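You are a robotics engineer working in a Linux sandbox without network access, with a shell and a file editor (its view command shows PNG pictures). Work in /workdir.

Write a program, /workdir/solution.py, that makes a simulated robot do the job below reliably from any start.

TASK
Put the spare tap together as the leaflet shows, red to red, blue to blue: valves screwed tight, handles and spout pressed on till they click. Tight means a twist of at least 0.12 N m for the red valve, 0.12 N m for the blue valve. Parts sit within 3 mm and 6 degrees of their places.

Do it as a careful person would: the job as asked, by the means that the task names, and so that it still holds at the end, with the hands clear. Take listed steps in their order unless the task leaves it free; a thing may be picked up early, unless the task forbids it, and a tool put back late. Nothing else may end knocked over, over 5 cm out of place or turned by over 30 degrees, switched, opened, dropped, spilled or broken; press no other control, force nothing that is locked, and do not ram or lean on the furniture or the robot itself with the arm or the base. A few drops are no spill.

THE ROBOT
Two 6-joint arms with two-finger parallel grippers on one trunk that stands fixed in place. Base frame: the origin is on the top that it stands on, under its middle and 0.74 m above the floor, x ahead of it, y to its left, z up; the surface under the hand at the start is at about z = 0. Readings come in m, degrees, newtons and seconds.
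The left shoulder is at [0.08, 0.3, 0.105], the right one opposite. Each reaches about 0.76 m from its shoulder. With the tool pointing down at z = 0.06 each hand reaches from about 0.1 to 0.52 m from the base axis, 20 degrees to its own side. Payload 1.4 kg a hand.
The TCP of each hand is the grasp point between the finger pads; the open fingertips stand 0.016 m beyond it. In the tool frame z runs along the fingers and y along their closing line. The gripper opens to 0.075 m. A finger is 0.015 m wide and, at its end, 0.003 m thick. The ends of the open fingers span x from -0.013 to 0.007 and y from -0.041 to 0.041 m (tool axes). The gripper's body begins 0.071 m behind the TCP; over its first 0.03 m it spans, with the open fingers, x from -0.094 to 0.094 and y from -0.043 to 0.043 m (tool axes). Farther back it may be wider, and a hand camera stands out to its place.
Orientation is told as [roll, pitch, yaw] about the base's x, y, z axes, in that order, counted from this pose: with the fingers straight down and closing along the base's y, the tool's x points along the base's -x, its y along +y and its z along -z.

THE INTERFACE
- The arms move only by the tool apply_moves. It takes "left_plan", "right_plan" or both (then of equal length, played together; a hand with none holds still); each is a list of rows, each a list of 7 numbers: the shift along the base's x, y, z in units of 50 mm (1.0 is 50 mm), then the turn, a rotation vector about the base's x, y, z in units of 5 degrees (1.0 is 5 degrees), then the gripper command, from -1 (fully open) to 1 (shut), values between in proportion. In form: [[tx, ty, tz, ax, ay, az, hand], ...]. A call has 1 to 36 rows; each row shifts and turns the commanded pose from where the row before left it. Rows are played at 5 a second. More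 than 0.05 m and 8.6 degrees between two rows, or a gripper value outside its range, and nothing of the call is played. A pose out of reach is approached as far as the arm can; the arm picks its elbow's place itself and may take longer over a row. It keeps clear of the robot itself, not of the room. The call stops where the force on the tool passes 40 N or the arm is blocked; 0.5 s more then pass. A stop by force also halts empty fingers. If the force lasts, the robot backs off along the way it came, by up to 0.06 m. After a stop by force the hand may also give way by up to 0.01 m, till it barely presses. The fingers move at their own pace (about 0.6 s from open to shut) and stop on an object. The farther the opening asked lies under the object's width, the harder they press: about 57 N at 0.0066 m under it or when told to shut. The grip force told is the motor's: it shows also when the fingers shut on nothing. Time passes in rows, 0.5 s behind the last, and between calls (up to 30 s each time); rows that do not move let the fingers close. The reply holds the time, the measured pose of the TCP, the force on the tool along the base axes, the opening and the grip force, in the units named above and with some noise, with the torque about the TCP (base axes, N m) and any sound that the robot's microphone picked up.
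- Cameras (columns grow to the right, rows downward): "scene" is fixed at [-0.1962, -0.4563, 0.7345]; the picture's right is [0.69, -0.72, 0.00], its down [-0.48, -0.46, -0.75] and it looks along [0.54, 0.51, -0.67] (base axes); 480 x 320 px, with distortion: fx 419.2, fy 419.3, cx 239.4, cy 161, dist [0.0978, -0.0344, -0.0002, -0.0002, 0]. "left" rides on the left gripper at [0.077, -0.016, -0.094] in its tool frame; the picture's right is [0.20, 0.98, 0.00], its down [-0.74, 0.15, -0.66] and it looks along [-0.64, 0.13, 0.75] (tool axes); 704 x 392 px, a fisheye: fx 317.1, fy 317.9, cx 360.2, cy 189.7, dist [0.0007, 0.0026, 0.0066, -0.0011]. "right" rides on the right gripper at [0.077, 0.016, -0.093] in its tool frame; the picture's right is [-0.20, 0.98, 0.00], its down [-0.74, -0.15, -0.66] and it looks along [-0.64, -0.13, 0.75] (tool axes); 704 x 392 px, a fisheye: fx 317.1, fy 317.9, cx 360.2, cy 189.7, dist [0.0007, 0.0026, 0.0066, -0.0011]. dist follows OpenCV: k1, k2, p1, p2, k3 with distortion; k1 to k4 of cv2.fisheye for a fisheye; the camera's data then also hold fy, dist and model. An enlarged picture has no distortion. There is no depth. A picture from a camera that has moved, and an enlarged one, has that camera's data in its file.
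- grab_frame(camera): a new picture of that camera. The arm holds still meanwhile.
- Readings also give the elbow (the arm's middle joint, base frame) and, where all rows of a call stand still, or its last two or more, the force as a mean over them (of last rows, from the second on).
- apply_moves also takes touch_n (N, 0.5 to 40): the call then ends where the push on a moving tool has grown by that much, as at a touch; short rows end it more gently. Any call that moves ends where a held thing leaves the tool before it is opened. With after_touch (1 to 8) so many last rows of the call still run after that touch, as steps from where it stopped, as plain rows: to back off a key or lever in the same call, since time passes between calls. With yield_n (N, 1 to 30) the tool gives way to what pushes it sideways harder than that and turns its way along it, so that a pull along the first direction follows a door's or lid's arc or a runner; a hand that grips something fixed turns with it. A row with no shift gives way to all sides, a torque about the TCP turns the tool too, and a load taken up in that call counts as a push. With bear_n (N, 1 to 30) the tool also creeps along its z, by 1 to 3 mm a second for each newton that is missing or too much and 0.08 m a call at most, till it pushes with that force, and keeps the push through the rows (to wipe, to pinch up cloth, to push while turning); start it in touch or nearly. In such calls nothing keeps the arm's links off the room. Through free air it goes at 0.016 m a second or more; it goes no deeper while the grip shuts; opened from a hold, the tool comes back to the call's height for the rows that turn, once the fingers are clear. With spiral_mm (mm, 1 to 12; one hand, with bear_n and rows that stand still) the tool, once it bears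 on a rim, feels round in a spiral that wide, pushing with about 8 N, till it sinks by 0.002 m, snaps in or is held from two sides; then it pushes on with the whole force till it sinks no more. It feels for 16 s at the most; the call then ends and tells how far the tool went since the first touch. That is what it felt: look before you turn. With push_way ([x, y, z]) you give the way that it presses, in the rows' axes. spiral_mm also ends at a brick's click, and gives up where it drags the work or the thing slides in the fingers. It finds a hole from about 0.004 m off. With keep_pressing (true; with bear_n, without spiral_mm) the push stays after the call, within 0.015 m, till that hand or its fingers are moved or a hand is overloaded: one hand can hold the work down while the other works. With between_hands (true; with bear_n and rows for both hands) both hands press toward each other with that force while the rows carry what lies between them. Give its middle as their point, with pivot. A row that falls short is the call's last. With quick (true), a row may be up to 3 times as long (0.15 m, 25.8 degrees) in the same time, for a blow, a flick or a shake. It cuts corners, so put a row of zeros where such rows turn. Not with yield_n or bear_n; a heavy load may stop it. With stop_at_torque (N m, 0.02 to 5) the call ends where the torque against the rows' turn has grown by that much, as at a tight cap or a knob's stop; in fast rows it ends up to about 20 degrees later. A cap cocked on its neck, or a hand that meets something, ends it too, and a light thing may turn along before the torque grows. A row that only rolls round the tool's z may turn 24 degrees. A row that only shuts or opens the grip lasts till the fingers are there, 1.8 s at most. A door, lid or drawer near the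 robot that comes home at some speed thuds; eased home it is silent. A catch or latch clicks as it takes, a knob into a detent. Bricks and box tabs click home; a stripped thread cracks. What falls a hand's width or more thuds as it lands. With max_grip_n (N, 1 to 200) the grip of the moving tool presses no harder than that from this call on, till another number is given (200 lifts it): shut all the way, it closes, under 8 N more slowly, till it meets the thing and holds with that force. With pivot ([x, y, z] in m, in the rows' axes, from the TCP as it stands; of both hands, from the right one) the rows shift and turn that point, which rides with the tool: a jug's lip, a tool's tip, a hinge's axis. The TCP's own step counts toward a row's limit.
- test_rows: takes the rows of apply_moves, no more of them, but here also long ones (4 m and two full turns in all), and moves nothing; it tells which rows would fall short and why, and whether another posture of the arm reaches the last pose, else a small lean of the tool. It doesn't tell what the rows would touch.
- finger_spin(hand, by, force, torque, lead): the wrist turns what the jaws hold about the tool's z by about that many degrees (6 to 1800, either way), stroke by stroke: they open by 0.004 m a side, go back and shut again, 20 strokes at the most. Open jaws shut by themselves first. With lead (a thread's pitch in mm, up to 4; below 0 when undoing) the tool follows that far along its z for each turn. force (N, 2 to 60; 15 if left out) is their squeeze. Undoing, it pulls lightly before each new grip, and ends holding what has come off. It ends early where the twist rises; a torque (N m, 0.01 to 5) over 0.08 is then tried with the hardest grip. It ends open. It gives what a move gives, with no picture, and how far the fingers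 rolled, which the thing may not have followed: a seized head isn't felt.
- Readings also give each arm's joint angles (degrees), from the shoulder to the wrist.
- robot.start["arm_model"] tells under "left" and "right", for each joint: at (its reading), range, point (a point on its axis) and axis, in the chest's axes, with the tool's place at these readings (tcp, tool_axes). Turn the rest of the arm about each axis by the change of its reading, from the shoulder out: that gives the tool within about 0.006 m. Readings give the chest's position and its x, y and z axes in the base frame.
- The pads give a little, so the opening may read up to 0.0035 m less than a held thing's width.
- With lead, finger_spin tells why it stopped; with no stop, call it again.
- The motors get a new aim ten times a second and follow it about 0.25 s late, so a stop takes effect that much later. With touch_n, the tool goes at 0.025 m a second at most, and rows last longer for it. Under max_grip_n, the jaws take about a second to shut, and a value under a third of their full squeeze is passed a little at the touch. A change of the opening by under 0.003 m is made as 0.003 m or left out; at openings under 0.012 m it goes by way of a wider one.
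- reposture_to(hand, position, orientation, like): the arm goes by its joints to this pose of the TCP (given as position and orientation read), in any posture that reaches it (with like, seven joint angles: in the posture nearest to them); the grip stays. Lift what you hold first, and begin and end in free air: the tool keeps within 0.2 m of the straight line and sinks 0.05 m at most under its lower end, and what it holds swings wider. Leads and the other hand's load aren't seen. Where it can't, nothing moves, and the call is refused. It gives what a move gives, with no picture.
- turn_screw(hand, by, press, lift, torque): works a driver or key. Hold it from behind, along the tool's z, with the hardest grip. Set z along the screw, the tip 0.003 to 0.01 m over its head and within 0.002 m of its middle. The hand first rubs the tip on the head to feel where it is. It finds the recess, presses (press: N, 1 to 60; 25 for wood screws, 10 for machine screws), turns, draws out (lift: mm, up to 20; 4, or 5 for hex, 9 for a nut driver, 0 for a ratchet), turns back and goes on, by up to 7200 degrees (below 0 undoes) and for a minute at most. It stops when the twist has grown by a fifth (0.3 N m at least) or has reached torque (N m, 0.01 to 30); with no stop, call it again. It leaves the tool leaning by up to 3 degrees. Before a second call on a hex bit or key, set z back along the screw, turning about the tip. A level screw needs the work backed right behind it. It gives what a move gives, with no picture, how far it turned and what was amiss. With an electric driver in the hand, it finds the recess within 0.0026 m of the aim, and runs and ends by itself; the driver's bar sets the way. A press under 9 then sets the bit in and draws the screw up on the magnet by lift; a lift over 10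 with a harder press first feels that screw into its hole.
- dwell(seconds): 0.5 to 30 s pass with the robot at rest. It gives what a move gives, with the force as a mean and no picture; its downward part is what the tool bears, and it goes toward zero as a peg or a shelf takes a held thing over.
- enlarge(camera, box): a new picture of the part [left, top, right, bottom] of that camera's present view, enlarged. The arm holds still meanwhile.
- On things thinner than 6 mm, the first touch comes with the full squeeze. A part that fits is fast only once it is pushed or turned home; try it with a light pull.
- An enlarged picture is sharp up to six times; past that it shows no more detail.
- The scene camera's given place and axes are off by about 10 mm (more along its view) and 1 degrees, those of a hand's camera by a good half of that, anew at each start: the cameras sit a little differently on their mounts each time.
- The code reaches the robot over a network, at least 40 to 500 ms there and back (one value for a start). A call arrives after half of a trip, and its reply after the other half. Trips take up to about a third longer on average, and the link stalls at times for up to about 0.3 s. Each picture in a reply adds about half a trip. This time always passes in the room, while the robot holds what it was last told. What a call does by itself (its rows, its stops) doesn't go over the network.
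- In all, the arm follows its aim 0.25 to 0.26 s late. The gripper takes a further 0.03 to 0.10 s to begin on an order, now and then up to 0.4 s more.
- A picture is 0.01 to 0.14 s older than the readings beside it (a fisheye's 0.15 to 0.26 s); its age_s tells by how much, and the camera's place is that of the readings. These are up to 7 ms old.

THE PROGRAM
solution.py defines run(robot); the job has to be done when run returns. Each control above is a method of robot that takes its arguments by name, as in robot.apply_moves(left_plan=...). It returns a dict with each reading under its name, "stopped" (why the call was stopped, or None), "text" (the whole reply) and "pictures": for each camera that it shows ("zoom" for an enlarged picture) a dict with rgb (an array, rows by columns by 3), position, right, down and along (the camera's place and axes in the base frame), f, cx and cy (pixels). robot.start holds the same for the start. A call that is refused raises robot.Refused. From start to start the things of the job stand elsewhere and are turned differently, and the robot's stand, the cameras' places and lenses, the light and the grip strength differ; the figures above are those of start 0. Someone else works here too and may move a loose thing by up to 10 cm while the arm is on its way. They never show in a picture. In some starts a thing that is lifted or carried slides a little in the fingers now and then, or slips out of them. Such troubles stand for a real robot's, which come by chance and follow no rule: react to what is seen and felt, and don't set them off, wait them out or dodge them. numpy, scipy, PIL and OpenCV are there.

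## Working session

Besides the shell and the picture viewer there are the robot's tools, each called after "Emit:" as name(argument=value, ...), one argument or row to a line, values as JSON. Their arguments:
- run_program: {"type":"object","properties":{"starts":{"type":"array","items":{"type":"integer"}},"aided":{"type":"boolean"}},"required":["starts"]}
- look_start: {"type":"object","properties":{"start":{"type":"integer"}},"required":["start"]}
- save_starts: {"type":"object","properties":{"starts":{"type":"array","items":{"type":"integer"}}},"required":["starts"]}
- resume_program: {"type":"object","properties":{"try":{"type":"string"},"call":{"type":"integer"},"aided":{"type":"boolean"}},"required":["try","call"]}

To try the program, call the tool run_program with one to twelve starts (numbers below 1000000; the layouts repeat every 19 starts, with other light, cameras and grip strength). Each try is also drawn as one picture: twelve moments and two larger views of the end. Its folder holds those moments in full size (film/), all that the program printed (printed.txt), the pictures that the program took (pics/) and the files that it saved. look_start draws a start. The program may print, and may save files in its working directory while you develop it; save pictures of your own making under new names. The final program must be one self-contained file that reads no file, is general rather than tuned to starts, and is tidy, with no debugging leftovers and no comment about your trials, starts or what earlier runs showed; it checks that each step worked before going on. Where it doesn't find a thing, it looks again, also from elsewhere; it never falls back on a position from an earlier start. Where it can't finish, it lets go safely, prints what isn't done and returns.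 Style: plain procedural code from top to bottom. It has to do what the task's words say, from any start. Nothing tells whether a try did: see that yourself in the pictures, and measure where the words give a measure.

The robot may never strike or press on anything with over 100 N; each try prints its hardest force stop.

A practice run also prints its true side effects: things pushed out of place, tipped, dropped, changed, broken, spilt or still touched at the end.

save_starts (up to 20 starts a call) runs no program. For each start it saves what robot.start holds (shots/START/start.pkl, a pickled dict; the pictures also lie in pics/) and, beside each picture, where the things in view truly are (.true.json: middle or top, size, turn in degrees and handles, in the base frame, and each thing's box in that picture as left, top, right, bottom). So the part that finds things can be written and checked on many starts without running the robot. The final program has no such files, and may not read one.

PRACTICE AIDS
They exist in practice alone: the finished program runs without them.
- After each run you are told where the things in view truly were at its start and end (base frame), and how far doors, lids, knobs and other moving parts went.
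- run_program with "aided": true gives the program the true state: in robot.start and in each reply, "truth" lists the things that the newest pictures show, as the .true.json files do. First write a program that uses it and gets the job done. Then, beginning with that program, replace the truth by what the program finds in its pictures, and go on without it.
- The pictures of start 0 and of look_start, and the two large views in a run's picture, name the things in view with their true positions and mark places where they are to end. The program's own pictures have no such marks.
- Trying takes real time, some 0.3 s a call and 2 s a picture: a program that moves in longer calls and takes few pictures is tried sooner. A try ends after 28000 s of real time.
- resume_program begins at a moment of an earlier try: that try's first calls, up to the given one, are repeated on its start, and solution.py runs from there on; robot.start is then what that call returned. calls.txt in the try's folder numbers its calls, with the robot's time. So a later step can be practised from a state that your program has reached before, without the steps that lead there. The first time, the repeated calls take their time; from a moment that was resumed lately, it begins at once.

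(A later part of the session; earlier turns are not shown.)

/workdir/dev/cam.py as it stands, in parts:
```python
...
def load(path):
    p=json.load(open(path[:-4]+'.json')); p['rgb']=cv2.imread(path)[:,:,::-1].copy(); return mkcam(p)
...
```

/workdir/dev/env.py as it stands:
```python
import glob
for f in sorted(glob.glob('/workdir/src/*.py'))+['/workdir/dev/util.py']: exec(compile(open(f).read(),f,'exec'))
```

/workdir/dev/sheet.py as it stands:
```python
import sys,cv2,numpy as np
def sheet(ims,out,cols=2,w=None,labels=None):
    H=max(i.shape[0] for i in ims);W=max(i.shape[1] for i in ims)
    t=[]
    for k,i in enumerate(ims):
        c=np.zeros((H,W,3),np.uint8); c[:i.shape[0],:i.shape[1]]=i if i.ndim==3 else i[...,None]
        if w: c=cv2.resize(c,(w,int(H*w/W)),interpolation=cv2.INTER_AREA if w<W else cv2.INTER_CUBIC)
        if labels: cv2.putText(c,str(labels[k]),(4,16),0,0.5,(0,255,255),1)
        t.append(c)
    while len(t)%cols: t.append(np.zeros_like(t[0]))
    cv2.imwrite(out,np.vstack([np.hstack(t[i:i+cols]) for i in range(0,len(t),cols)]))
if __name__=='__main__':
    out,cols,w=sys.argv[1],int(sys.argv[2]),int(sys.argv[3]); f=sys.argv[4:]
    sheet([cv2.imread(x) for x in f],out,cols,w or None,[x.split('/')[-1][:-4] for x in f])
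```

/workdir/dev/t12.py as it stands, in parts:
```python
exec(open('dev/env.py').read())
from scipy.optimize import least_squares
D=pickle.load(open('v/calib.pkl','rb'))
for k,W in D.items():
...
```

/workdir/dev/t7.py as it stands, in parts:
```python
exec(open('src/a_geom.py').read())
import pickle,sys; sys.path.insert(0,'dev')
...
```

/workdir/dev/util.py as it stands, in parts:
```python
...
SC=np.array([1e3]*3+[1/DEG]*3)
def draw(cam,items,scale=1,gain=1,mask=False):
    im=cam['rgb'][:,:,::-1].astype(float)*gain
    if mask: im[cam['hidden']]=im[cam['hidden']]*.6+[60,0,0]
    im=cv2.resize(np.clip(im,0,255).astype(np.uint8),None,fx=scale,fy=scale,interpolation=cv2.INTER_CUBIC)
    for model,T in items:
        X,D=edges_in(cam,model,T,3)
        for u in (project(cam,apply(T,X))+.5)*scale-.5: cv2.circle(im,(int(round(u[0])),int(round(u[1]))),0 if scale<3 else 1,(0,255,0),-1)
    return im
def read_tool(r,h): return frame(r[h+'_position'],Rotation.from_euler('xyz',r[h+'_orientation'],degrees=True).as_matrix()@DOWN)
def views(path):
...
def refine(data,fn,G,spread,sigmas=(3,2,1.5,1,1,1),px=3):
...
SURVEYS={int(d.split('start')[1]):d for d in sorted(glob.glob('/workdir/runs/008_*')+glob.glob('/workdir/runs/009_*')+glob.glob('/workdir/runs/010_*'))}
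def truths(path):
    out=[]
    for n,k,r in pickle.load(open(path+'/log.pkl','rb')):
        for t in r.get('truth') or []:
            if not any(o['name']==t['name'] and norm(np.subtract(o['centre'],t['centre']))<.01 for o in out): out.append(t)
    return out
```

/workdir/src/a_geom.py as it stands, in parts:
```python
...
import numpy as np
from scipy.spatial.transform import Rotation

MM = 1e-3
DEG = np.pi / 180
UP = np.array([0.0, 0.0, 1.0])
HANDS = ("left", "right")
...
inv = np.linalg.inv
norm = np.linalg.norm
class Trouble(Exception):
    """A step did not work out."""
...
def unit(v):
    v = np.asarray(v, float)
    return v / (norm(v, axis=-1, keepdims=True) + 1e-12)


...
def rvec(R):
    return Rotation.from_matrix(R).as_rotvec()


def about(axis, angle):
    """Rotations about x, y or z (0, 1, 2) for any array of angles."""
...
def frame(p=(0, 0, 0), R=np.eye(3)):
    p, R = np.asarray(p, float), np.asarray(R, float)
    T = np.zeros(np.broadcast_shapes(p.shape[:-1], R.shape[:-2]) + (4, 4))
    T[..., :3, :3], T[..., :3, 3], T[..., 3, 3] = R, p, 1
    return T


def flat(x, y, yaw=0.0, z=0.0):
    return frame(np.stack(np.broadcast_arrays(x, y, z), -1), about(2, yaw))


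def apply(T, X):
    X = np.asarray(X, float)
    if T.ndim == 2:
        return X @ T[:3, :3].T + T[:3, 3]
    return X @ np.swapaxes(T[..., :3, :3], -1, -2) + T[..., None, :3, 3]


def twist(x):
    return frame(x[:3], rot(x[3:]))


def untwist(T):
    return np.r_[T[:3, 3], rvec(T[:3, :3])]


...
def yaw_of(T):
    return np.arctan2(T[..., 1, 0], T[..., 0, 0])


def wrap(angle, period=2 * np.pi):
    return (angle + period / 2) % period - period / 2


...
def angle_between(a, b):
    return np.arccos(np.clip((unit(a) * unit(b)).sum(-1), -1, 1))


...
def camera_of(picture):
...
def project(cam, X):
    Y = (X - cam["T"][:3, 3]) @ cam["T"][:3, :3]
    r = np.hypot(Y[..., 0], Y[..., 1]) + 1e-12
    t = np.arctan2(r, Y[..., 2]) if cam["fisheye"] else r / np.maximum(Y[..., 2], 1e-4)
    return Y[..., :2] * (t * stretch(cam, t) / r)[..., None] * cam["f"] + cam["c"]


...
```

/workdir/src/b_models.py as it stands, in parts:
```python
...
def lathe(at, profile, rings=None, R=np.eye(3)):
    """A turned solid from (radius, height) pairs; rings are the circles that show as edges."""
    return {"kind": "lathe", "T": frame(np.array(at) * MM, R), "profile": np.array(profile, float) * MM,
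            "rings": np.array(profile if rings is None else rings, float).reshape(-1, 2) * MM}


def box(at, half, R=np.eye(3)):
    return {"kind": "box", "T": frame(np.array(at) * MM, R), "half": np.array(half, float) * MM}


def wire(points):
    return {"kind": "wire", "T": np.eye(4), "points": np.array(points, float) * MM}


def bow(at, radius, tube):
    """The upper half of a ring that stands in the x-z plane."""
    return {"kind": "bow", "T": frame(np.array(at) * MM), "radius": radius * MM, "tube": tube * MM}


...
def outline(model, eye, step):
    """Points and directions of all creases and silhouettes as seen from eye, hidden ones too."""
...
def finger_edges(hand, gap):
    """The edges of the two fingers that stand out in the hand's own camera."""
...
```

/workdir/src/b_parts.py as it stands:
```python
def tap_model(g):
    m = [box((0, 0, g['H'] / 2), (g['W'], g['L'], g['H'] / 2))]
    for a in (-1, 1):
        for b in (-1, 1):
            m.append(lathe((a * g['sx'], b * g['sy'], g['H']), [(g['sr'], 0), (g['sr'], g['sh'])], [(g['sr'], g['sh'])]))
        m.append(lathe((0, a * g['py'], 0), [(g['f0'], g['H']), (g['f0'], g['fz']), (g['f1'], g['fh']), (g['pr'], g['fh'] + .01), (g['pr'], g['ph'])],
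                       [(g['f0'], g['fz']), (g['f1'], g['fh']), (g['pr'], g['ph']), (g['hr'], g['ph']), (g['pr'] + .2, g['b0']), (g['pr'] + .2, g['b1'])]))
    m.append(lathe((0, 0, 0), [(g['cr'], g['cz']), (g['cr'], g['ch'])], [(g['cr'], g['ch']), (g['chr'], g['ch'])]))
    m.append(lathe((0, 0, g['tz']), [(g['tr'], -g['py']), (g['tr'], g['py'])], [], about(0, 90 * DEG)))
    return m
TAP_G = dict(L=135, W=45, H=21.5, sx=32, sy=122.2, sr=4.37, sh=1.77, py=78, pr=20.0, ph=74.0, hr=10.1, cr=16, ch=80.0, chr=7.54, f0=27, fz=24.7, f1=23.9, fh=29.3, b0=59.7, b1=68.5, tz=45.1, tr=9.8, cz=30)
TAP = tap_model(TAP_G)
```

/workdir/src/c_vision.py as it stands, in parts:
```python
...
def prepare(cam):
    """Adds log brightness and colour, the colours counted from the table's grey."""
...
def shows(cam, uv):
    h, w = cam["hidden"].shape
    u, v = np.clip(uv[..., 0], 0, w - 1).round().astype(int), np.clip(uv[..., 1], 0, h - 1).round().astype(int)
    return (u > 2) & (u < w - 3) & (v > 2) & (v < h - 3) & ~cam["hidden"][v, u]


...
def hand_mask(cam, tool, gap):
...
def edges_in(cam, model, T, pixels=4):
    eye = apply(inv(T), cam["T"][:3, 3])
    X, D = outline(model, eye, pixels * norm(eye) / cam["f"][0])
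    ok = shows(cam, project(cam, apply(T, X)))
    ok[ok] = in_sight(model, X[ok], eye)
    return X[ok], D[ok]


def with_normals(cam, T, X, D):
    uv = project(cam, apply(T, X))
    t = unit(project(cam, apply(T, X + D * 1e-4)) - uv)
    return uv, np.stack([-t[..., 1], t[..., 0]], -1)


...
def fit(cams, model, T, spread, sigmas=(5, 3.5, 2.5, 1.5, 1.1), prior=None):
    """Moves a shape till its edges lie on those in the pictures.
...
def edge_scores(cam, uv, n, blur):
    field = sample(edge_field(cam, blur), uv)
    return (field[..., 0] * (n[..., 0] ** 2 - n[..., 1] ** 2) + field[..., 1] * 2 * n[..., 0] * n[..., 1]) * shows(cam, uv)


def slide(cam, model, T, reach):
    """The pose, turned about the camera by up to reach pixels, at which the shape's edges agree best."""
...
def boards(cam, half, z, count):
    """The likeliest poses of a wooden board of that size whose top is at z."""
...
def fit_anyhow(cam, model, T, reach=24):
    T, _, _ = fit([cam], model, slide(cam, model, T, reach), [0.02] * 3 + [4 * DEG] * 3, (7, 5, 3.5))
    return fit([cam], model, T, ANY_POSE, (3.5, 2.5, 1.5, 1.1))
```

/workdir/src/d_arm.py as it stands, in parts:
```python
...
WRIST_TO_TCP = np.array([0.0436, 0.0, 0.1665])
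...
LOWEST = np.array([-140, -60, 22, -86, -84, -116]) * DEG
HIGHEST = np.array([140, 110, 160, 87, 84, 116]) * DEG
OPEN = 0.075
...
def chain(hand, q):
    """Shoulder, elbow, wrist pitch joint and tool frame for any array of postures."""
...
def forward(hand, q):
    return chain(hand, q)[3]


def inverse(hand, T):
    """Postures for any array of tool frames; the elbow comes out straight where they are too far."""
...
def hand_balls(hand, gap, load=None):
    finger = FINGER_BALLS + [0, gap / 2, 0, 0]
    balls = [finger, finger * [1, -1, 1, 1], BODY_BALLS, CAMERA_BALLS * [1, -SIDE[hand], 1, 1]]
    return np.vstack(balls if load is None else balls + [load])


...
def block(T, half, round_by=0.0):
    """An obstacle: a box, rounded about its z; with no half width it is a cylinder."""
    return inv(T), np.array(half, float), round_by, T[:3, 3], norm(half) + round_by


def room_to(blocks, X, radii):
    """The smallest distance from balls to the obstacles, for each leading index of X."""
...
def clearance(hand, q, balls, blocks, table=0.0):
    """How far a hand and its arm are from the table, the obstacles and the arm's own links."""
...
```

```bash
cd /workdir; python3 - <<'E'
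import re
s=open('src/a_geom.py').read()
s=s.replace("    return np.r_[T[:3, 3], rvec(T[:3, :3])]","    return np.concatenate([T[..., :3, 3], rvec(T[..., :3, :3])], -1)")
s=s.replace("from scipy.spatial.transform import Rotation","from scipy.optimize import least_squares\nfrom scipy.spatial.transform import Rotation")
open('src/a_geom.py','w').write(s)
E
cat > src/e_calib.py <<'E'
# ---------------------------------------------------------------- where the hands truly are

# An arm's errors: joint zeros (6), sag per N m (4), play in the joints (1), seat of the hand (6).
USUAL_ERRORS = np.r_[[0] * 6, 0.11, 0.22, 0.3, 0.0, 0.1, [0] * 6] * DEG
ERROR_SPREAD = np.r_[np.array([1, 1, 1.5, 2, 1.5, 1.5, 0.04, 0.12, 0.3, 0.5, 0.12]) * DEG, [1.2 * MM] * 3, [0.4 * DEG] * 3]
SIGHTING_NOISE = np.diag(np.r_[[0.8 * MM] * 3, [0.15 * DEG] * 3] ** 2)


def weight_torques(hand, q):
    """Roughly what the arm's own weight puts on its shoulder, elbow, wrist pitch and wrist sway."""
    shoulder, elbow, wrist, T = chain(hand, q)
    sway = T[..., :3, 3] - T[..., :3, :3] @ WRIST_TO_TCP
    grip = T[..., :3, 3] + T[..., :3, :3] @ [-0.03, 0, -0.11]
    masses = [((shoulder + elbow) / 2, 1.2), ((elbow + wrist) / 2, 1.0), ((wrist + sway) / 2, 0.45), (grip, 1.0)]
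    plane = about(2, q[..., 0]) @ about(1, q[..., 1:4].sum(-1) - np.pi)
    joints = [(shoulder, plane[..., 1]), (elbow, plane[..., 1]), (wrist, plane[..., 1]), (sway, plane[..., 0])]
    return np.stack([sum((np.cross(at - point, -9.8 * mass * UP) * axis).sum(-1) for at, mass in masses[k:])
                     for k, (point, axis) in enumerate(joints)], -1)


def deflection(hand, errors, q, slack):
    sag = np.zeros(q.shape)
    sag[..., 1:5] = errors[6:10] * weight_torques(hand, q)
    return errors[:6] + sag - errors[10] * slack


def true_tool(hand, errors, q, slack):
    return forward(hand, q + deflection(hand, errors, q, slack)) @ twist(errors[11:])


def motor_posture(arm, T):
    """What the motors have to read for the hand to be truly at T, play left aside."""
    q = inverse(arm["hand"], T @ inv(twist(arm["errors"][11:])))
    return q - deflection(arm["hand"], arm["errors"], q, 0)


def camera_mount(hand, cams):
    """The camera's true seat on the hand, from the open fingers in pictures whose poses are in the tool frame."""
    model = finger_edges(hand, OPEN)
    X, D = edges_in(cams[0], model, np.eye(4), 7)
    n = with_normals(cams[0], np.eye(4), X, D)[1]
    steps = np.arange(-24, 24.1, 1.2) * MM
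    shifts = np.stack(np.meshgrid(steps, steps, steps), -1).reshape(-1, 3)
    shifts = shifts[norm(shifts, axis=1) < 0.03]
    uv = project(cams[0], X + shifts[:, None])
    score = np.mean([edge_scores(cam, uv, n, 1.5).mean(1) for cam in cams], 0) - 100 * (shifts ** 2).sum(1)
    T = frame(shifts[score.argmax()])
    T = fit(cams, model, T, [0.01] * 3 + [0.4 * DEG] * 3, (3, 2, 1.5, 1.1), prior=np.eye(4))[0]
    return inv(T) @ cams[0]["T"]


def note_sighting(job, cam, T, H):
    arm = job["arms"][cam["hand"]]
    weight = np.linalg.cholesky(inv(inv(0.3 * H + np.eye(6)) + SIGHTING_NOISE)).T
    arm["sightings"].append((cam["q"], cam["slack"], inv(T) @ cam["tool"], weight))


def calibrate(job):
    """Finds the tap's place and both arms' errors that explain all sightings of the tap."""
    arms, n = list(job["arms"].values()), len(USUAL_ERRORS)
    seen = [[np.array(column) for column in zip(*arm["sightings"])] for arm in arms]

    def misfits(x):
        out = [x[3:]]
        for arm, sightings, scaled in zip(arms, seen, x[3:].reshape(2, n)):
            if sightings:
                q, slack, tool_from_tap, weight = sightings
                tool = true_tool(arm["hand"], USUAL_ERRORS + scaled * ERROR_SPREAD, q, slack)
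                misfit = weight @ untwist(tool_from_tap @ inv(tool) @ flat(*x[:3]))[..., None]
                out.append((misfit / (1 + (misfit ** 2).sum(1, keepdims=True) / 20) ** 0.4).ravel())
        return np.concatenate(out)

    x = np.r_[job["tap"][:2, 3], yaw_of(job["tap"]), np.ravel([(a["errors"] - USUAL_ERRORS) / ERROR_SPREAD for a in arms])]
    x = least_squares(misfits, x, x_scale=np.r_[0.01, 0.01, 0.02, np.ones(2 * n)], max_nfev=25, ftol=1e-4).x
    job["tap"] = flat(*x[:3])
    for arm, scaled in zip(arms, x[3:].reshape(2, n)):
        arm["errors"] = USUAL_ERRORS + scaled * ERROR_SPREAD


def aim_camera(job, cam):
    """Sets a picture's pose by the best present knowledge of its arm."""
    arm = job["arms"][cam["hand"]]
    cam["tool"] = true_tool(cam["hand"], arm["errors"], cam["q"], cam["slack"])
    cam["T"] = cam["tool"] @ arm["mount"]
    cam["hidden"] = cam["blind"] | hand_mask(cam, cam["tool"], cam["gap"])
    return cam


def stands_level(T, within=0.04):
    return abs(T[2, 3]) < within and angle_between(T[:3, 2], UP) < within * 4


def in_view(cam, model, T):
    """The share of a shape's edges that lie in the picture."""
    X = outline(model, apply(inv(T), cam["T"][:3, 3]), 0.004)[0]
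    return shows(cam, project(cam, apply(T, X))).mean()


def find_tap(job, cams):
    """Finds the tap in the pictures and calibrates the arms by it."""
    tried = []
    for cam in cams:
        for T in boards(cam, TAP_BOARD[:2], TAP_BOARD[2], 3):
            if in_view(cam, TAP, T) > 0.6:
                T, quality, _ = fit_anyhow(cam, TAP, T)
                if stands_level(T):
                    tried.append((quality, T))
    if not tried or max(quality for quality, _ in tried) < 0.5:
        raise Trouble("the tap isn't in sight")
    quality, T = max(tried, key=lambda found: found[0])
    job["tap"] = flat(*T[:2, 3], wrap(yaw_of(T), np.pi))
    for reach, share in ((50, 0.9), (24, 0.8)):
        for arm in job["arms"].values():
            arm["sightings"] = []
        for cam in cams:
            if in_view(cam, TAP, job["tap"]) > 0.4:
                T, found, H = fit_anyhow(cam, TAP, job["tap"], reach)
                if found > share * min(quality, 0.65):
                    note_sighting(job, cam, T, H)
        calibrate(job)
        for cam in cams:
            aim_camera(job, cam)


E
echo 'TAP_BOARD = np.array([45, 135, 21.5]) * MM' >> src/b_parts.py
cat >> dev/util.py <<'E'
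def offline(path,n=8):
    L=pickle.load(open(path+'/log.pkl','rb')); st=L[0][2]
    job={'arms':{h:dict(hand=h,errors=USUAL_ERRORS.copy(),sightings=[],mount=inv(read_tool(st,h))@camera_of(st['pictures'][h])['T']) for h in HANDS}}
    cams=views(path)[:n]
    for c in cams:
        c['q']=c['hist'][-1]; c['slack']=np.clip((c['hist'][-1]-c['hist'][-2])/(.3*DEG),-1,1)
    for h in HANDS:
        a=job['arms'][h]; a['mount']=camera_mount(h,[{**c,'T':a['mount']} for c in cams if c['hand']==h])
    for c in cams: aim_camera(job,c)
    return job,cams
E
cat > dev/t13.py <<'E'
exec(open('dev/env.py').read())
for s in sorted(SURVEYS):
    t=time.time(); job,cams=offline(SURVEYS[s]); t1=time.time()
    find_tap(job,cams); t2=time.time()
    e=[]
    for h,a in job['arms'].items():
        for q,sl,X,w in a['sightings']: e.append(untwist(X@inv(true_tool(h,a['errors'],q,sl))@job['tap'])*SC)
    print(s,(job['tap'][:2,3]*1000).round(),round(yaw_of(job['tap'])/DEG),[len(a['sightings']) for a in job['arms'].values()],np.abs(e).max(0).round(1),*[(a['errors'][:6]/DEG).round(1) for a in job['arms'].values()],'%.0f %.0f'%(t1-t,t2-t1))
    pickle.dump((job,[{k:c[k] for k in('rgb','f','c','fisheye','dist','hand','q','slack','gap','T','tool')} for c in cams],truths(SURVEYS[s])),open(f'v/survey{s}.pkl','wb'))
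E
python3 dev/t13.py
```

```text
0 [286.  80.] 1 [4, 3] [1.7 1.9 3.7 0.6 1.3 0.1] [ 1.  -0.7 -0.5  1.2 -1.2 -1.7] [-0.6 -0.3 -1.   1.   0.4  1. ] 3 6
1 [233.  33.] 1 [4, 4] [1.1 3.  2.6 1.4 1.  0.4] [ 0.6 -0.7 -0.   2.4  0.   2.1] [ 1.  -1.  -0.4  0.  -1.5 -0.5] 3 7
2 [296. 283.] 1 [3, 1] [0.6 2.3 2.6 2.1 0.4 0.4] [-0.3 -0.3 -1.3 -1.3  1.   2.3] [ 0.2 -0.3 -1.  -1.1  0.2 -1. ] 3 6
3 [ 289. -113.] 2 [3, 4] [3.3 2.9 2.6 1.1 1.5 0.4] [ 0.6 -0.3  0.4  3.6  2.1  1.7] [ 1.  -0.3 -1.5 -0.6 -0.1  1.4] 3 6
4 [284. 126.] -1 [4, 3] [0.9 1.3 4.6 1.8 0.8 0.1] [-0.4 -0.8 -0.2  1.3  0.7 -3.2] [-0.4 -0.6 -0.2  2.5  0.1 -1.8] 3 6
5 [291.  28.] 0 [4, 4] [0.8 2.7 3.5 0.7 1.  0.3] [ 0.  -0.6 -1.  -0.8 -1.1 -0.2] [-0.2 -0.3 -1.3  0.1 -0.2  0.8] 3 6
6 [234. 134.] 2 [4, 3] [1.6 2.6 1.8 0.7 1.2 0.4] [ 1.9 -0.4 -0.2  2.2  0.2 -2.1] [ 1.  -0.8 -1.1 -0.6 -0.5 -0.8] 3 6
7 [280. -15.] 1 [4, 4] [2.  3.1 6.8 1.  1.3 0.3] [ 0.9 -0.  -0.2  3.1  0.1  0.3] [ 0.5 -0.6 -0.6  1.   1.   1.2] 3 6
8 [ 294. -123.] -1 [3, 4] [1.  1.5 1.4 0.6 0.7 0.2] [-0.5 -0.6 -1.2 -1.4  0.6 -1.4] [-0.7 -0.5 -1.  -0.4  0.1 -0.4] 3 6
9 [227. 185.] 2 [3, 3] [2.  2.4 8.2 1.8 0.3 0.3] [ 0.9 -1.1  0.3  3.3  0.3  0.4] [ 1.6 -1.3 -0.7  0.  -1.3 -1.5] 3 5
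10 [280. 178.] 0 [3, 3] [1.  3.9 4.2 1.3 1.  0.2] [ 0.5 -0.1 -0.6  2.  -1.6 -1.1] [-0.2 -0.9 -0.7  2.2  0.9 -0.6] 3 5
11 [283.  86.] 1 [4, 3] [1.  1.7 3.5 0.9 1.  0.2] [ 2.   0.2 -0.5  2.6 -1.4  0.5] [ 1.3 -0.8 -1.  -0.5  0.4 -1.2] 2 6
12 [293. 178.] 0 [3, 3] [1.9 2.6 3.4 0.8 1.1 0.4] [ 0.4 -0.4 -0.9 -1.  -0.8 -1.9] [-0.7 -0.7 -1.1  0.1  0.7  1.7] 3 5
13 [ 285. -131.] -4 [3, 4] [1.9 3.7 2.3 0.5 2.4 0.4] [-2.1 -0.6 -1.9 -3.9 -1.  -0. ] [-3.5  0.3 -0.7  3.5  1.2  2.8] 3 5
14 [293. 180.] 1 [4, 3] [1.2 2.1 4.7 2.7 1.5 0.3] [ 0.7 -0.3 -1.2 -0.3  0.  -2.3] [ 0.3 -1.  -1.2 -1.4 -0.7 -0.8] 2 5
15 [228. 131.] 0 [4, 3] [1.3 1.9 3.6 0.9 1.1 0.2] [-0.4 -0.6 -0.1  2.5  2.3 -0.8] [-1.4 -0.2 -0.7  3.4  3.2  1.8] 3 5
16 [289. 132.] 1 [4, 3] [0.8 1.9 2.2 0.7 1.  0.4] [ 0.9 -0.5 -0.7  0.5 -0.3 -1.2] [ 0.5 -1.1 -1.7 -0.8  0.1 -2. ] 3 5
17 [248.  74.] -1 [4, 3] [1.  2.  3.8 0.7 1.1 0.3] [-0.6 -0.4 -0.9 -2.6 -0.1 -1.2] [-0.4 -0.4 -0.9 -0.5 -1.8 -1.5] 2 5
18 [289. -14.] 1 [4, 4] [0.9 1.3 4.7 0.9 1.2 0.2] [ 0.5 -0.5 -1.   1.3 -0.2  3.6] [ 0.8 -0.5 -1.2 -1.1  0.8  0.3] 3 5
```

```bash
cd /workdir; cat >> dev/util.py <<'E'
def survey(s):
    job,cams,tr=pickle.load(open(f'/workdir/v/survey{s}.pkl','rb'))
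    for c in cams: aim_camera(job,prepare(c))
    return job,cams,tr
def crop(im,uv,r,size):
    M=np.array([[size/2/r,0,size/2-uv[0]*size/2/r],[0,size/2/r,size/2-uv[1]*size/2/r]])
    return cv2.warpAffine(im,M,(size,size),flags=cv2.INTER_CUBIC)
E
cat > dev/t14.py <<'E'
exec(open('dev/env.py').read())
ims=[];lab=[]
for s in sorted(SURVEYS):
    job,cams,tr=survey(s); cnt={}
    for t in tr:
        if t['name'].split()[-1] in('valve','handle','shroud','spout') and 'filter' not in t['name']:
            P=np.array(t['centre']); v=[c for c in cams if shows(c,project(c,P+np.array([[0,0,0],[.02,0,0],[-.02,0,0],[0,.02,0],[0,-.02,0]]))).all() and unit(P-c['T'][:3,3])[2]<-.5]
            cnt[t['name']+str(len(cnt))]=len(v)
            if t['name'].endswith('valve') and v:
                c=v[s%len(v)]; uv=project(c,P); r=.05*317/norm(P-c['T'][:3,3])
                ims+=[crop(c['rgb'][...,::-1],uv,r,120),crop(np.clip(np.dstack([-c['yellow']*400,c['yellow']*220,(c['red']-.4)*400]),0,255).astype(np.uint8),uv,r,120)]; lab+=[s,'']
    print(s,list(cnt.values()))
sheet(ims,'v/a.png',12,labels=lab)
E
python3 dev/t14.py
```

```text
0 [1, 5, 4, 3, 5, 2, 4]
1 [2, 2, 4, 6, 3, 2, 4]
2 [2, 2, 6, 1, 2, 0, 6]
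3 [7, 8, 0, 6, 3, 6, 1]
4 [1, 2, 6, 1, 5, 2, 4]
5 [3, 8, 2, 3, 6, 5, 2]
6 [1, 1, 3, 4, 4, 5, 5]
7 [4, 3, 4, 1, 8, 6, 3]
8 [6, 5, 6, 6, 3, 8, 2]
9 [4, 1, 6, 3, 4, 5, 6]
10 [2, 2, 6, 1, 5, 2, 5]
11 [1, 1, 4, 5, 2, 4, 6]
12 [5, 1, 4, 2, 6, 2, 5]
13 [7, 6, 5, 6, 3, 5, 1]
14 [6, 1, 6, 3, 5, 1, 6]
15 [4, 1, 8, 8, 6, 6, 1]
16 [1, 1, 7, 5, 5, 1, 6]
17 [6, 2, 6, 4, 4, 0, 6]
18 [6, 1, 3, 6, 8, 1, 1]
```

View /workdir/v/a.png

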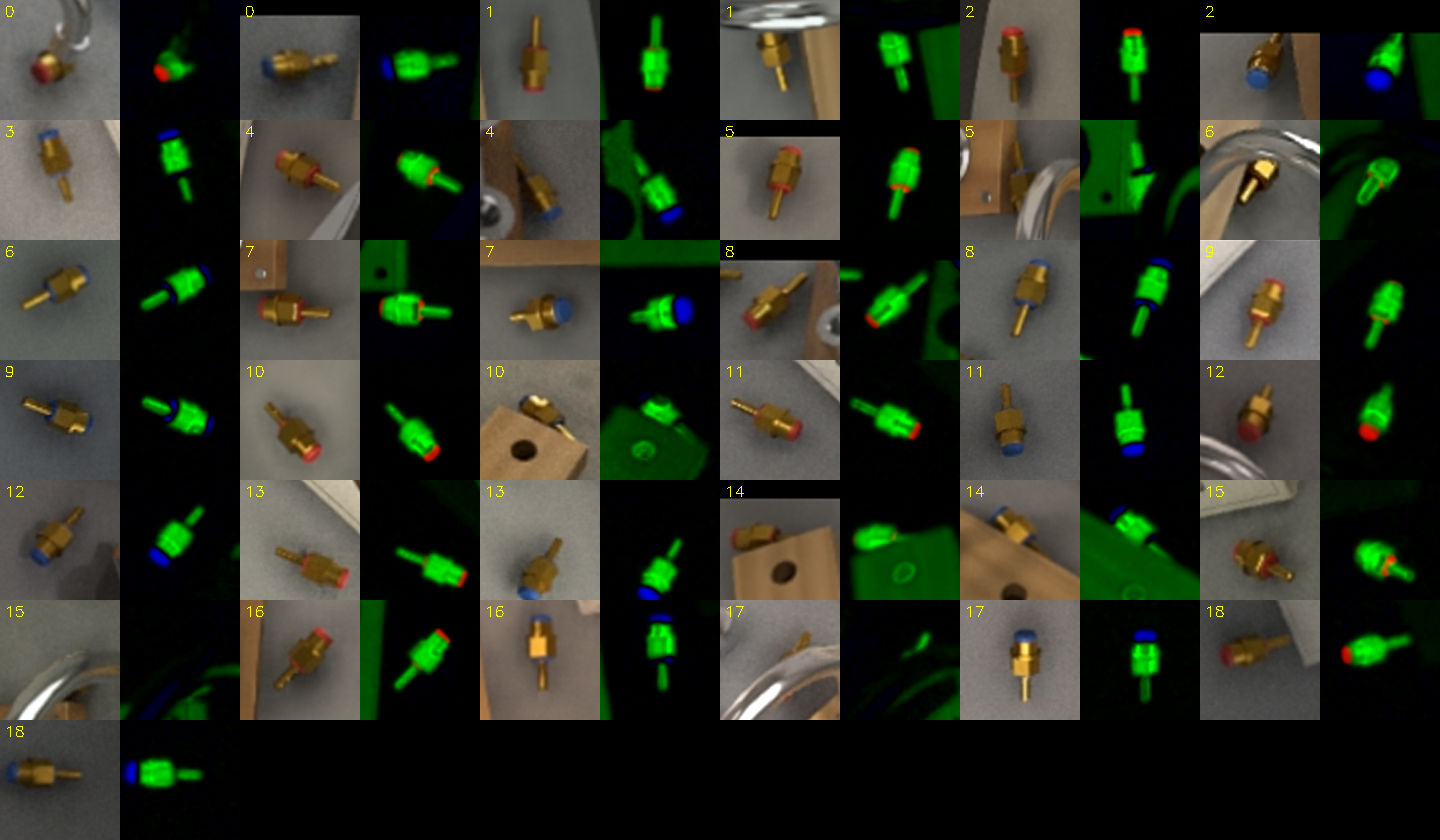

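```bash
cd /workdir; cat > dev/t15.py <<'E'
exec(open('dev/env.py').read())
job,cams,tr=survey(0)
x,y=np.meshgrid(np.arange(0.04,.57,.02),np.arange(-.8,.81,.02),indexing='ij'); X=np.dstack([x,y,0*x+.015])
c=[c for c in cams if c['hand']=='right'][0]; M=job['arms']['right']['mount']
c['hidden']=cv2.dilate(c['hidden'].astype(np.uint8),np.ones((25,25)))>0; c['hidden'][:14]=True
def cover(q):
    c['T']=forward('right',q)@M; d=X-c['T'][:3,3]
    v=shows(c,project(c,X))&(unit(d)[...,2]<-.62)&(norm(d,axis=-1)<.62)
    return v*1+v[:,::-1]
Q=[np.array(q)*DEG for q in [[-5,-14,90,72,45,105],[22,-30,100,80,35,110],[-20,-35,98,82,35,108],[-58,-38,103,82,24,111]]]
C=sum(cover(q) for q in Q)
rng=np.random.default_rng(0); R=rng.uniform(LOWEST+.1,HIGHEST-.08,(600000,6)); T=forward('right',R)@M
R=R[(T[:,2,2]<-.85)&(T[:,2,3]>.33)&(T[:,0,3]>0)]
B=[block(flat(.3,0,0,0),[1,1,.18]),block(flat(.7,0),[.22,1,.28]),block(flat(.3,.5),[1,.5,1]),block(flat(0,-1),[1,.3,1]),block(np.eye(4),[0,0,1],.05)]
X_=apply(forward('right',R),hand_balls('right',OPEN)[:,:3]); R=R[room_to(B,X_,hand_balls('right',OPEN)[:,3])>.05]; R=R[clearance('right',R,hand_balls('right',OPEN),[])>.1][:3000]; print(len(R))
CC=np.array([cover(q) for q in R]); W=np.where(np.abs(y)<.6,1,.35)
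val=lambda C:(W*(1-.3**C)).sum((-1,-2))
for k in range(2):
    s=val(C+CC)-3*np.abs(R-Q[2]).max(1); i=s.argmax(); C=C+CC[i]; print((R[i]/DEG).round(),(forward('right',R[i])@M)[:3,3],forward('right',R[i])[:3,3])
for r in C[::-2]: print(''.join(str(min(v,9)) for v in r[::-1]))
E
python3 dev/t15.py
```

```text
152
[  6. -12. 100.  79. -42. -77.] [ 0.25 -0.42  0.37] [ 0.31 -0.42  0.27]
[-133.  -45.  119.   82.   57.   79.] [ 0.12 -0.42  0.41] [ 0.11 -0.48  0.3 ]
000111111111111011111000012211111355544444445553111112210000111110111111111111000
000112221111122222222211113222234444555444555444432222311112222222221111122211000
001111222233333322222222333222344444455545554444443222333222222223333332222111100
011111133333333333333344544333555555554565455555555333445443333333333333331111110
111222223333333333344444455333455555566545665555554333554444443333333333322222111
222222222333333344444444445445566666556767655666665544544444444443333333222222222
222222211123333333333333333444455666666787666666554444333333333333333321112222222
222221111113333333433333333333355666677787776666553333333333334333333311111122222
221111111113333333333322332234455666777787777666554432233223333333333311111111122
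111111111111222233332232112234456667777787777766654432211232233332222111111111111
111111111122222222221112221222345666666787666666543222122211122222222221111111111
111111111122222222221111111123246666666787666666642321111111122222222221111111111
011111111222232222211111111111136666777787777666631111111111112222232222111111110
000111111111111111111111100000133577777767777775331000001111111111111111111111000
```

```bash
cd /workdir; cat > dev/t14.py <<'E'
exec(open('dev/env.py').read())
ims=[];lab=[]
for s in sorted(SURVEYS):
    job,cams,tr=survey(s)
    for t in tr:
        if t['name'].split()[-1] in('shroud',):
            P=np.array(t['centre']); v=[c for c in cams if shows(c,project(c,P+np.array([[0,0,0],[.02,0,0],[-.02,0,0],[0,.02,0],[0,-.02,0]]))).all() and unit(P-c['T'][:3,3])[2]<-.6]
            for c in v[:3]:
                uv=project(c,P); r=.035*317/norm(P-c['T'][:3,3])
                ims+=[crop(c['rgb'][...,::-1],uv,r,100)]; lab+=[s]
sheet(ims,'v/a.png',14,labels=lab)
E
python3 dev/t14.py
```

```text
(no output)
```

View /workdir/v/a.png

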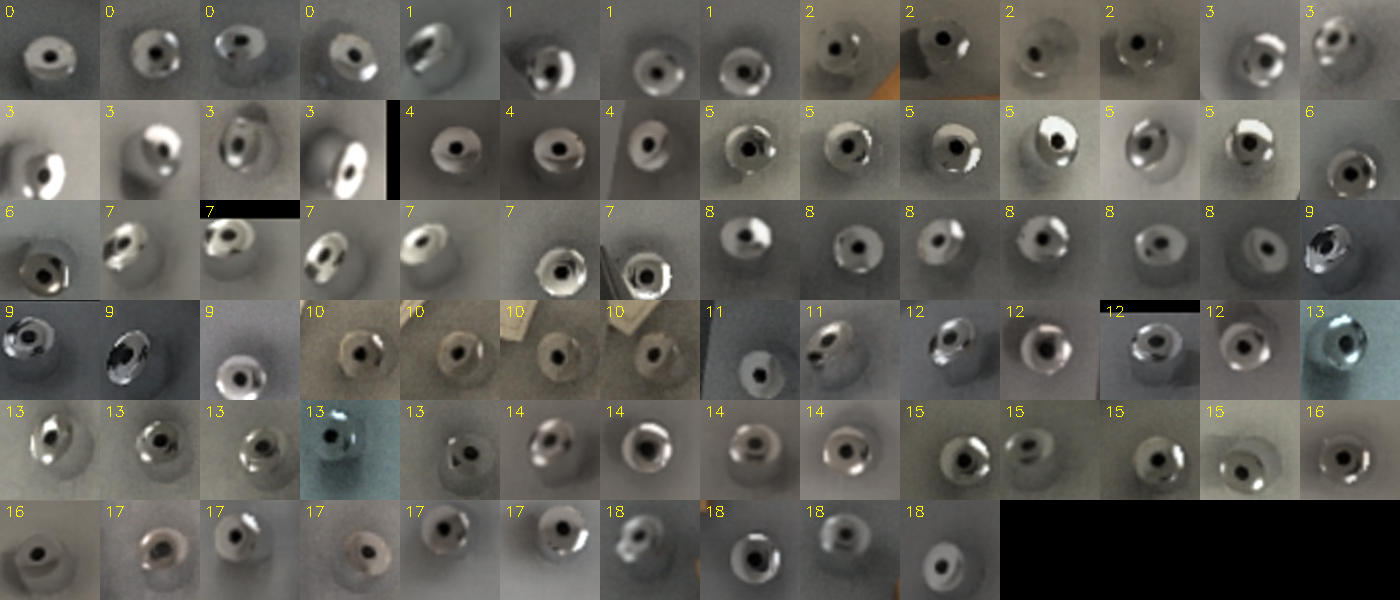

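```bash
cd /workdir; cat >> src/b_parts.py <<'E'
def valve_model(g):
    return [lathe((0, 0, 0), [(g['r0'], 0), (g['r0'], g['z0'])], [(g['r0'], 0)]),
            lathe((0, 0, 0), [(g['r1'], g['z0']), (g['r1'], g['z1'])], [(g['r1'], g['z0'])]),
            lathe((0, 0, 0), [(g['r2'], g['z1']), (g['r2'], g['z2'])]),
            lathe((0, 0, 0), [(g['r3'], g['z2']), (g['r3'], g['z3'])], [(g['r3'], g['z3'])]),
            lathe((0, 0, 0), [(g['r4'], g['z3']), (g['r4'], g['z4'])], [(g['r4'], g['z4'])]),
            lathe((0, 0, 0), [(g['r5'], g['z4']), (g['r5'], g['z5'])], [(g['r5'], g['z5'])])]
VALVE_G = dict(r0=8.2, z0=5, r1=9.5, z1=16.5, r2=13.5, z2=19, r3=10.8, z3=34.5, r4=8.5, z4=37, r5=3.3, z5=62)
VALVE = valve_model(VALVE_G)
def shroud_model(g):
    return [lathe((0, 0, 0), [(g['r0'], 0), (g['r1'], g['z1']), (g['r2'], g['z2']), (g['hr'], g['h'])], [(g['r0'], 0), (g['r2'], g['z2']), (g['hr'], g['h'])])]
SHROUD_G = dict(r0=19.5, r1=18.5, z1=14, r2=15.7, z2=24, hr=5.3, h=27)
SHROUD = shroud_model(SHROUD_G)
def handle_model(g):
    m = [lathe((0, 0, 0), [(g['r0'], 0), (g['r0'], g['z0']), (g['r1'], g['z0'] + .01), (g['r1'], g['z1'])], [(g['r0'], g['z0'])]),
         lathe((0, 0, 0), [(g['r2'], g['z1']), (g['r2'], g['z2'])], [(g['r2'], g['z2'])]),
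         lathe((0, 0, 0), [(g['r3'], g['z2']), (g['r3'], g['h'])], [(g['r3'], g['h'] - 1)])]
    for k in range(4):
        m.append(lathe((0, 0, g['az']), [(g['a0'], 10), (g['a1'], g['l1']), (g['a2'], g['l2']), (g['a3'], g['l3'])], [(g['a3'], g['l3'])], about(2, k * 90 * DEG) @ about(1, 90 * DEG)))
    return m
HANDLE_G = dict(r0=11, z0=2, r1=5, z1=13, r2=10.5, z2=24.5, r3=8.5, h=27, az=19, a0=3.6, a1=3.4, l1=18, a2=4.8, l2=24, a3=3, l3=28.3)
HANDLE = handle_model(HANDLE_G)
def spout_model(g):
    return [lathe((0, 0, 0), [(g['sr'], -g['sl']), (g['sr'], 0)], [(g['sr'], -g['sl'])]),
            lathe((0, 0, 0), [(g['cr'], 0), (g['cr'], g['ch'])]),
            lathe((0, 0, 0), [(g['t'], g['ch']), (g['t'], g['z'])], []),
            bow((g['R'], 0, g['z']), g['R'], g['t']),
            lathe((2 * g['R'], 0, 0), [(g['t'], g['a1']), (g['t'], g['z'])], []),
            lathe((2 * g['R'], 0, 0), [(g['ar'], g['a0']), (g['ar'], g['a1'])])]
SPOUT_G = dict(sr=7, sl=21, cr=14, ch=5, t=9.7, z=85, R=50, ar=11, a0=60, a1=72)
SPOUT = spout_model(SPOUT_G)
def holder_model(g):
    return [box((0, 0, 13.5), (100, 40, 13.5))] + [lathe((x, 0, 26.9), [(g['r'], 0), (g['r'], .1)], [(g['r'], .1)]) for x in (g['x1'], g['x2'])]
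HOLDER_G = dict(r=10, x1=5, x2=72)
HOLDER = holder_model(HOLDER_G)
FILTER_BLOCK = [box((0, 0, 12.5), (75, 35, 12.5))]
def leaflet_model(g):
    return [wire([(0, -g['w'], g['z0']), (0, g['w'], g['z0']), (g['d'], g['w'], g['h']), (g['d'], -g['w'], g['h']), (0, -g['w'], g['z0'])])]
LEAFLET_G = dict(w=210, d=130, h=265, z0=2)
LEAFLET = leaflet_model(LEAFLET_G)


E
cat > dev/t16.py <<'E'
exec(open('dev/env.py').read())
ims=[];D={'h':[],'s':[],'l':[]}
for s in (0,2,5,8,9,12,14,16):
    job,cams,tr=survey(s); tr={t['name']:t for t in tr}
    t=tr['valve holder']; Hd=flat(*t['centre'][:2],t['yaw']*DEG); Sp=Hd@flat(-.07,0,-94*DEG,.027)
    t=tr['tap leaflet']; Lf=flat(*t['centre'][:2],(t['yaw']+90)*DEG)@flat(-.0965,0)
    for c in cams:
        it=[]
        for k,m,T in(('h',HOLDER,Hd),('s',SPOUT,Sp),('l',LEAFLET,Lf)):
            if in_view(c,m,T)>(.75 if k!='l' else .55):
                T2,q,_=fit([c],m,slide(c,m,T,10),[.006]*3+[1*DEG]*3,(5,3.5,2.5,1.5)); it.append((m,T2)); D[k].append(dict(c=c,g=dict(T=T2,T0=T,spread=[.006,.006,.002]+[.7*DEG if k!='s' else 2*DEG]*3)))
        if len(it)>1 and len(ims)<6 and s in(0,9,12): ims.append(draw(c,it,1,1.2))
sheet(ims,'v/a.png',2)
refine(D['h'],holder_model,HOLDER_G,dict(r=2,x1=4,x2=4))
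refine(D['s'],spout_model,SPOUT_G,dict(cr=1,ch=2,t=1,z=3,R=3,ar=1,a0=5,a1=5))
refine(D['l'],leaflet_model,LEAFLET_G,dict(d=30,z0=5,h=3,w=3),(10,8,6,4,3,2,1.5))
E
python3 dev/t16.py
```

```text
quality 0.79 dict(r=8.96, x1=4.99, x2=69.77)
unsure {}
quality 0.61 dict(sr=7.00, sl=21.00, cr=14.10, ch=0.37, t=8.39, z=78.06, R=50.65, ar=9.96, a0=62.74, a1=62.82)
unsure {'ch': 0.34, 'z': 0.65, 'a0': 0.66, 'a1': 0.66}
quality 0.73 dict(w=207.69, d=150.22, h=262.82, z0=5.79)
unsure {'d': 1.45, 'z0': 1.89, 'h': 1.07, 'w': 0.89}
```

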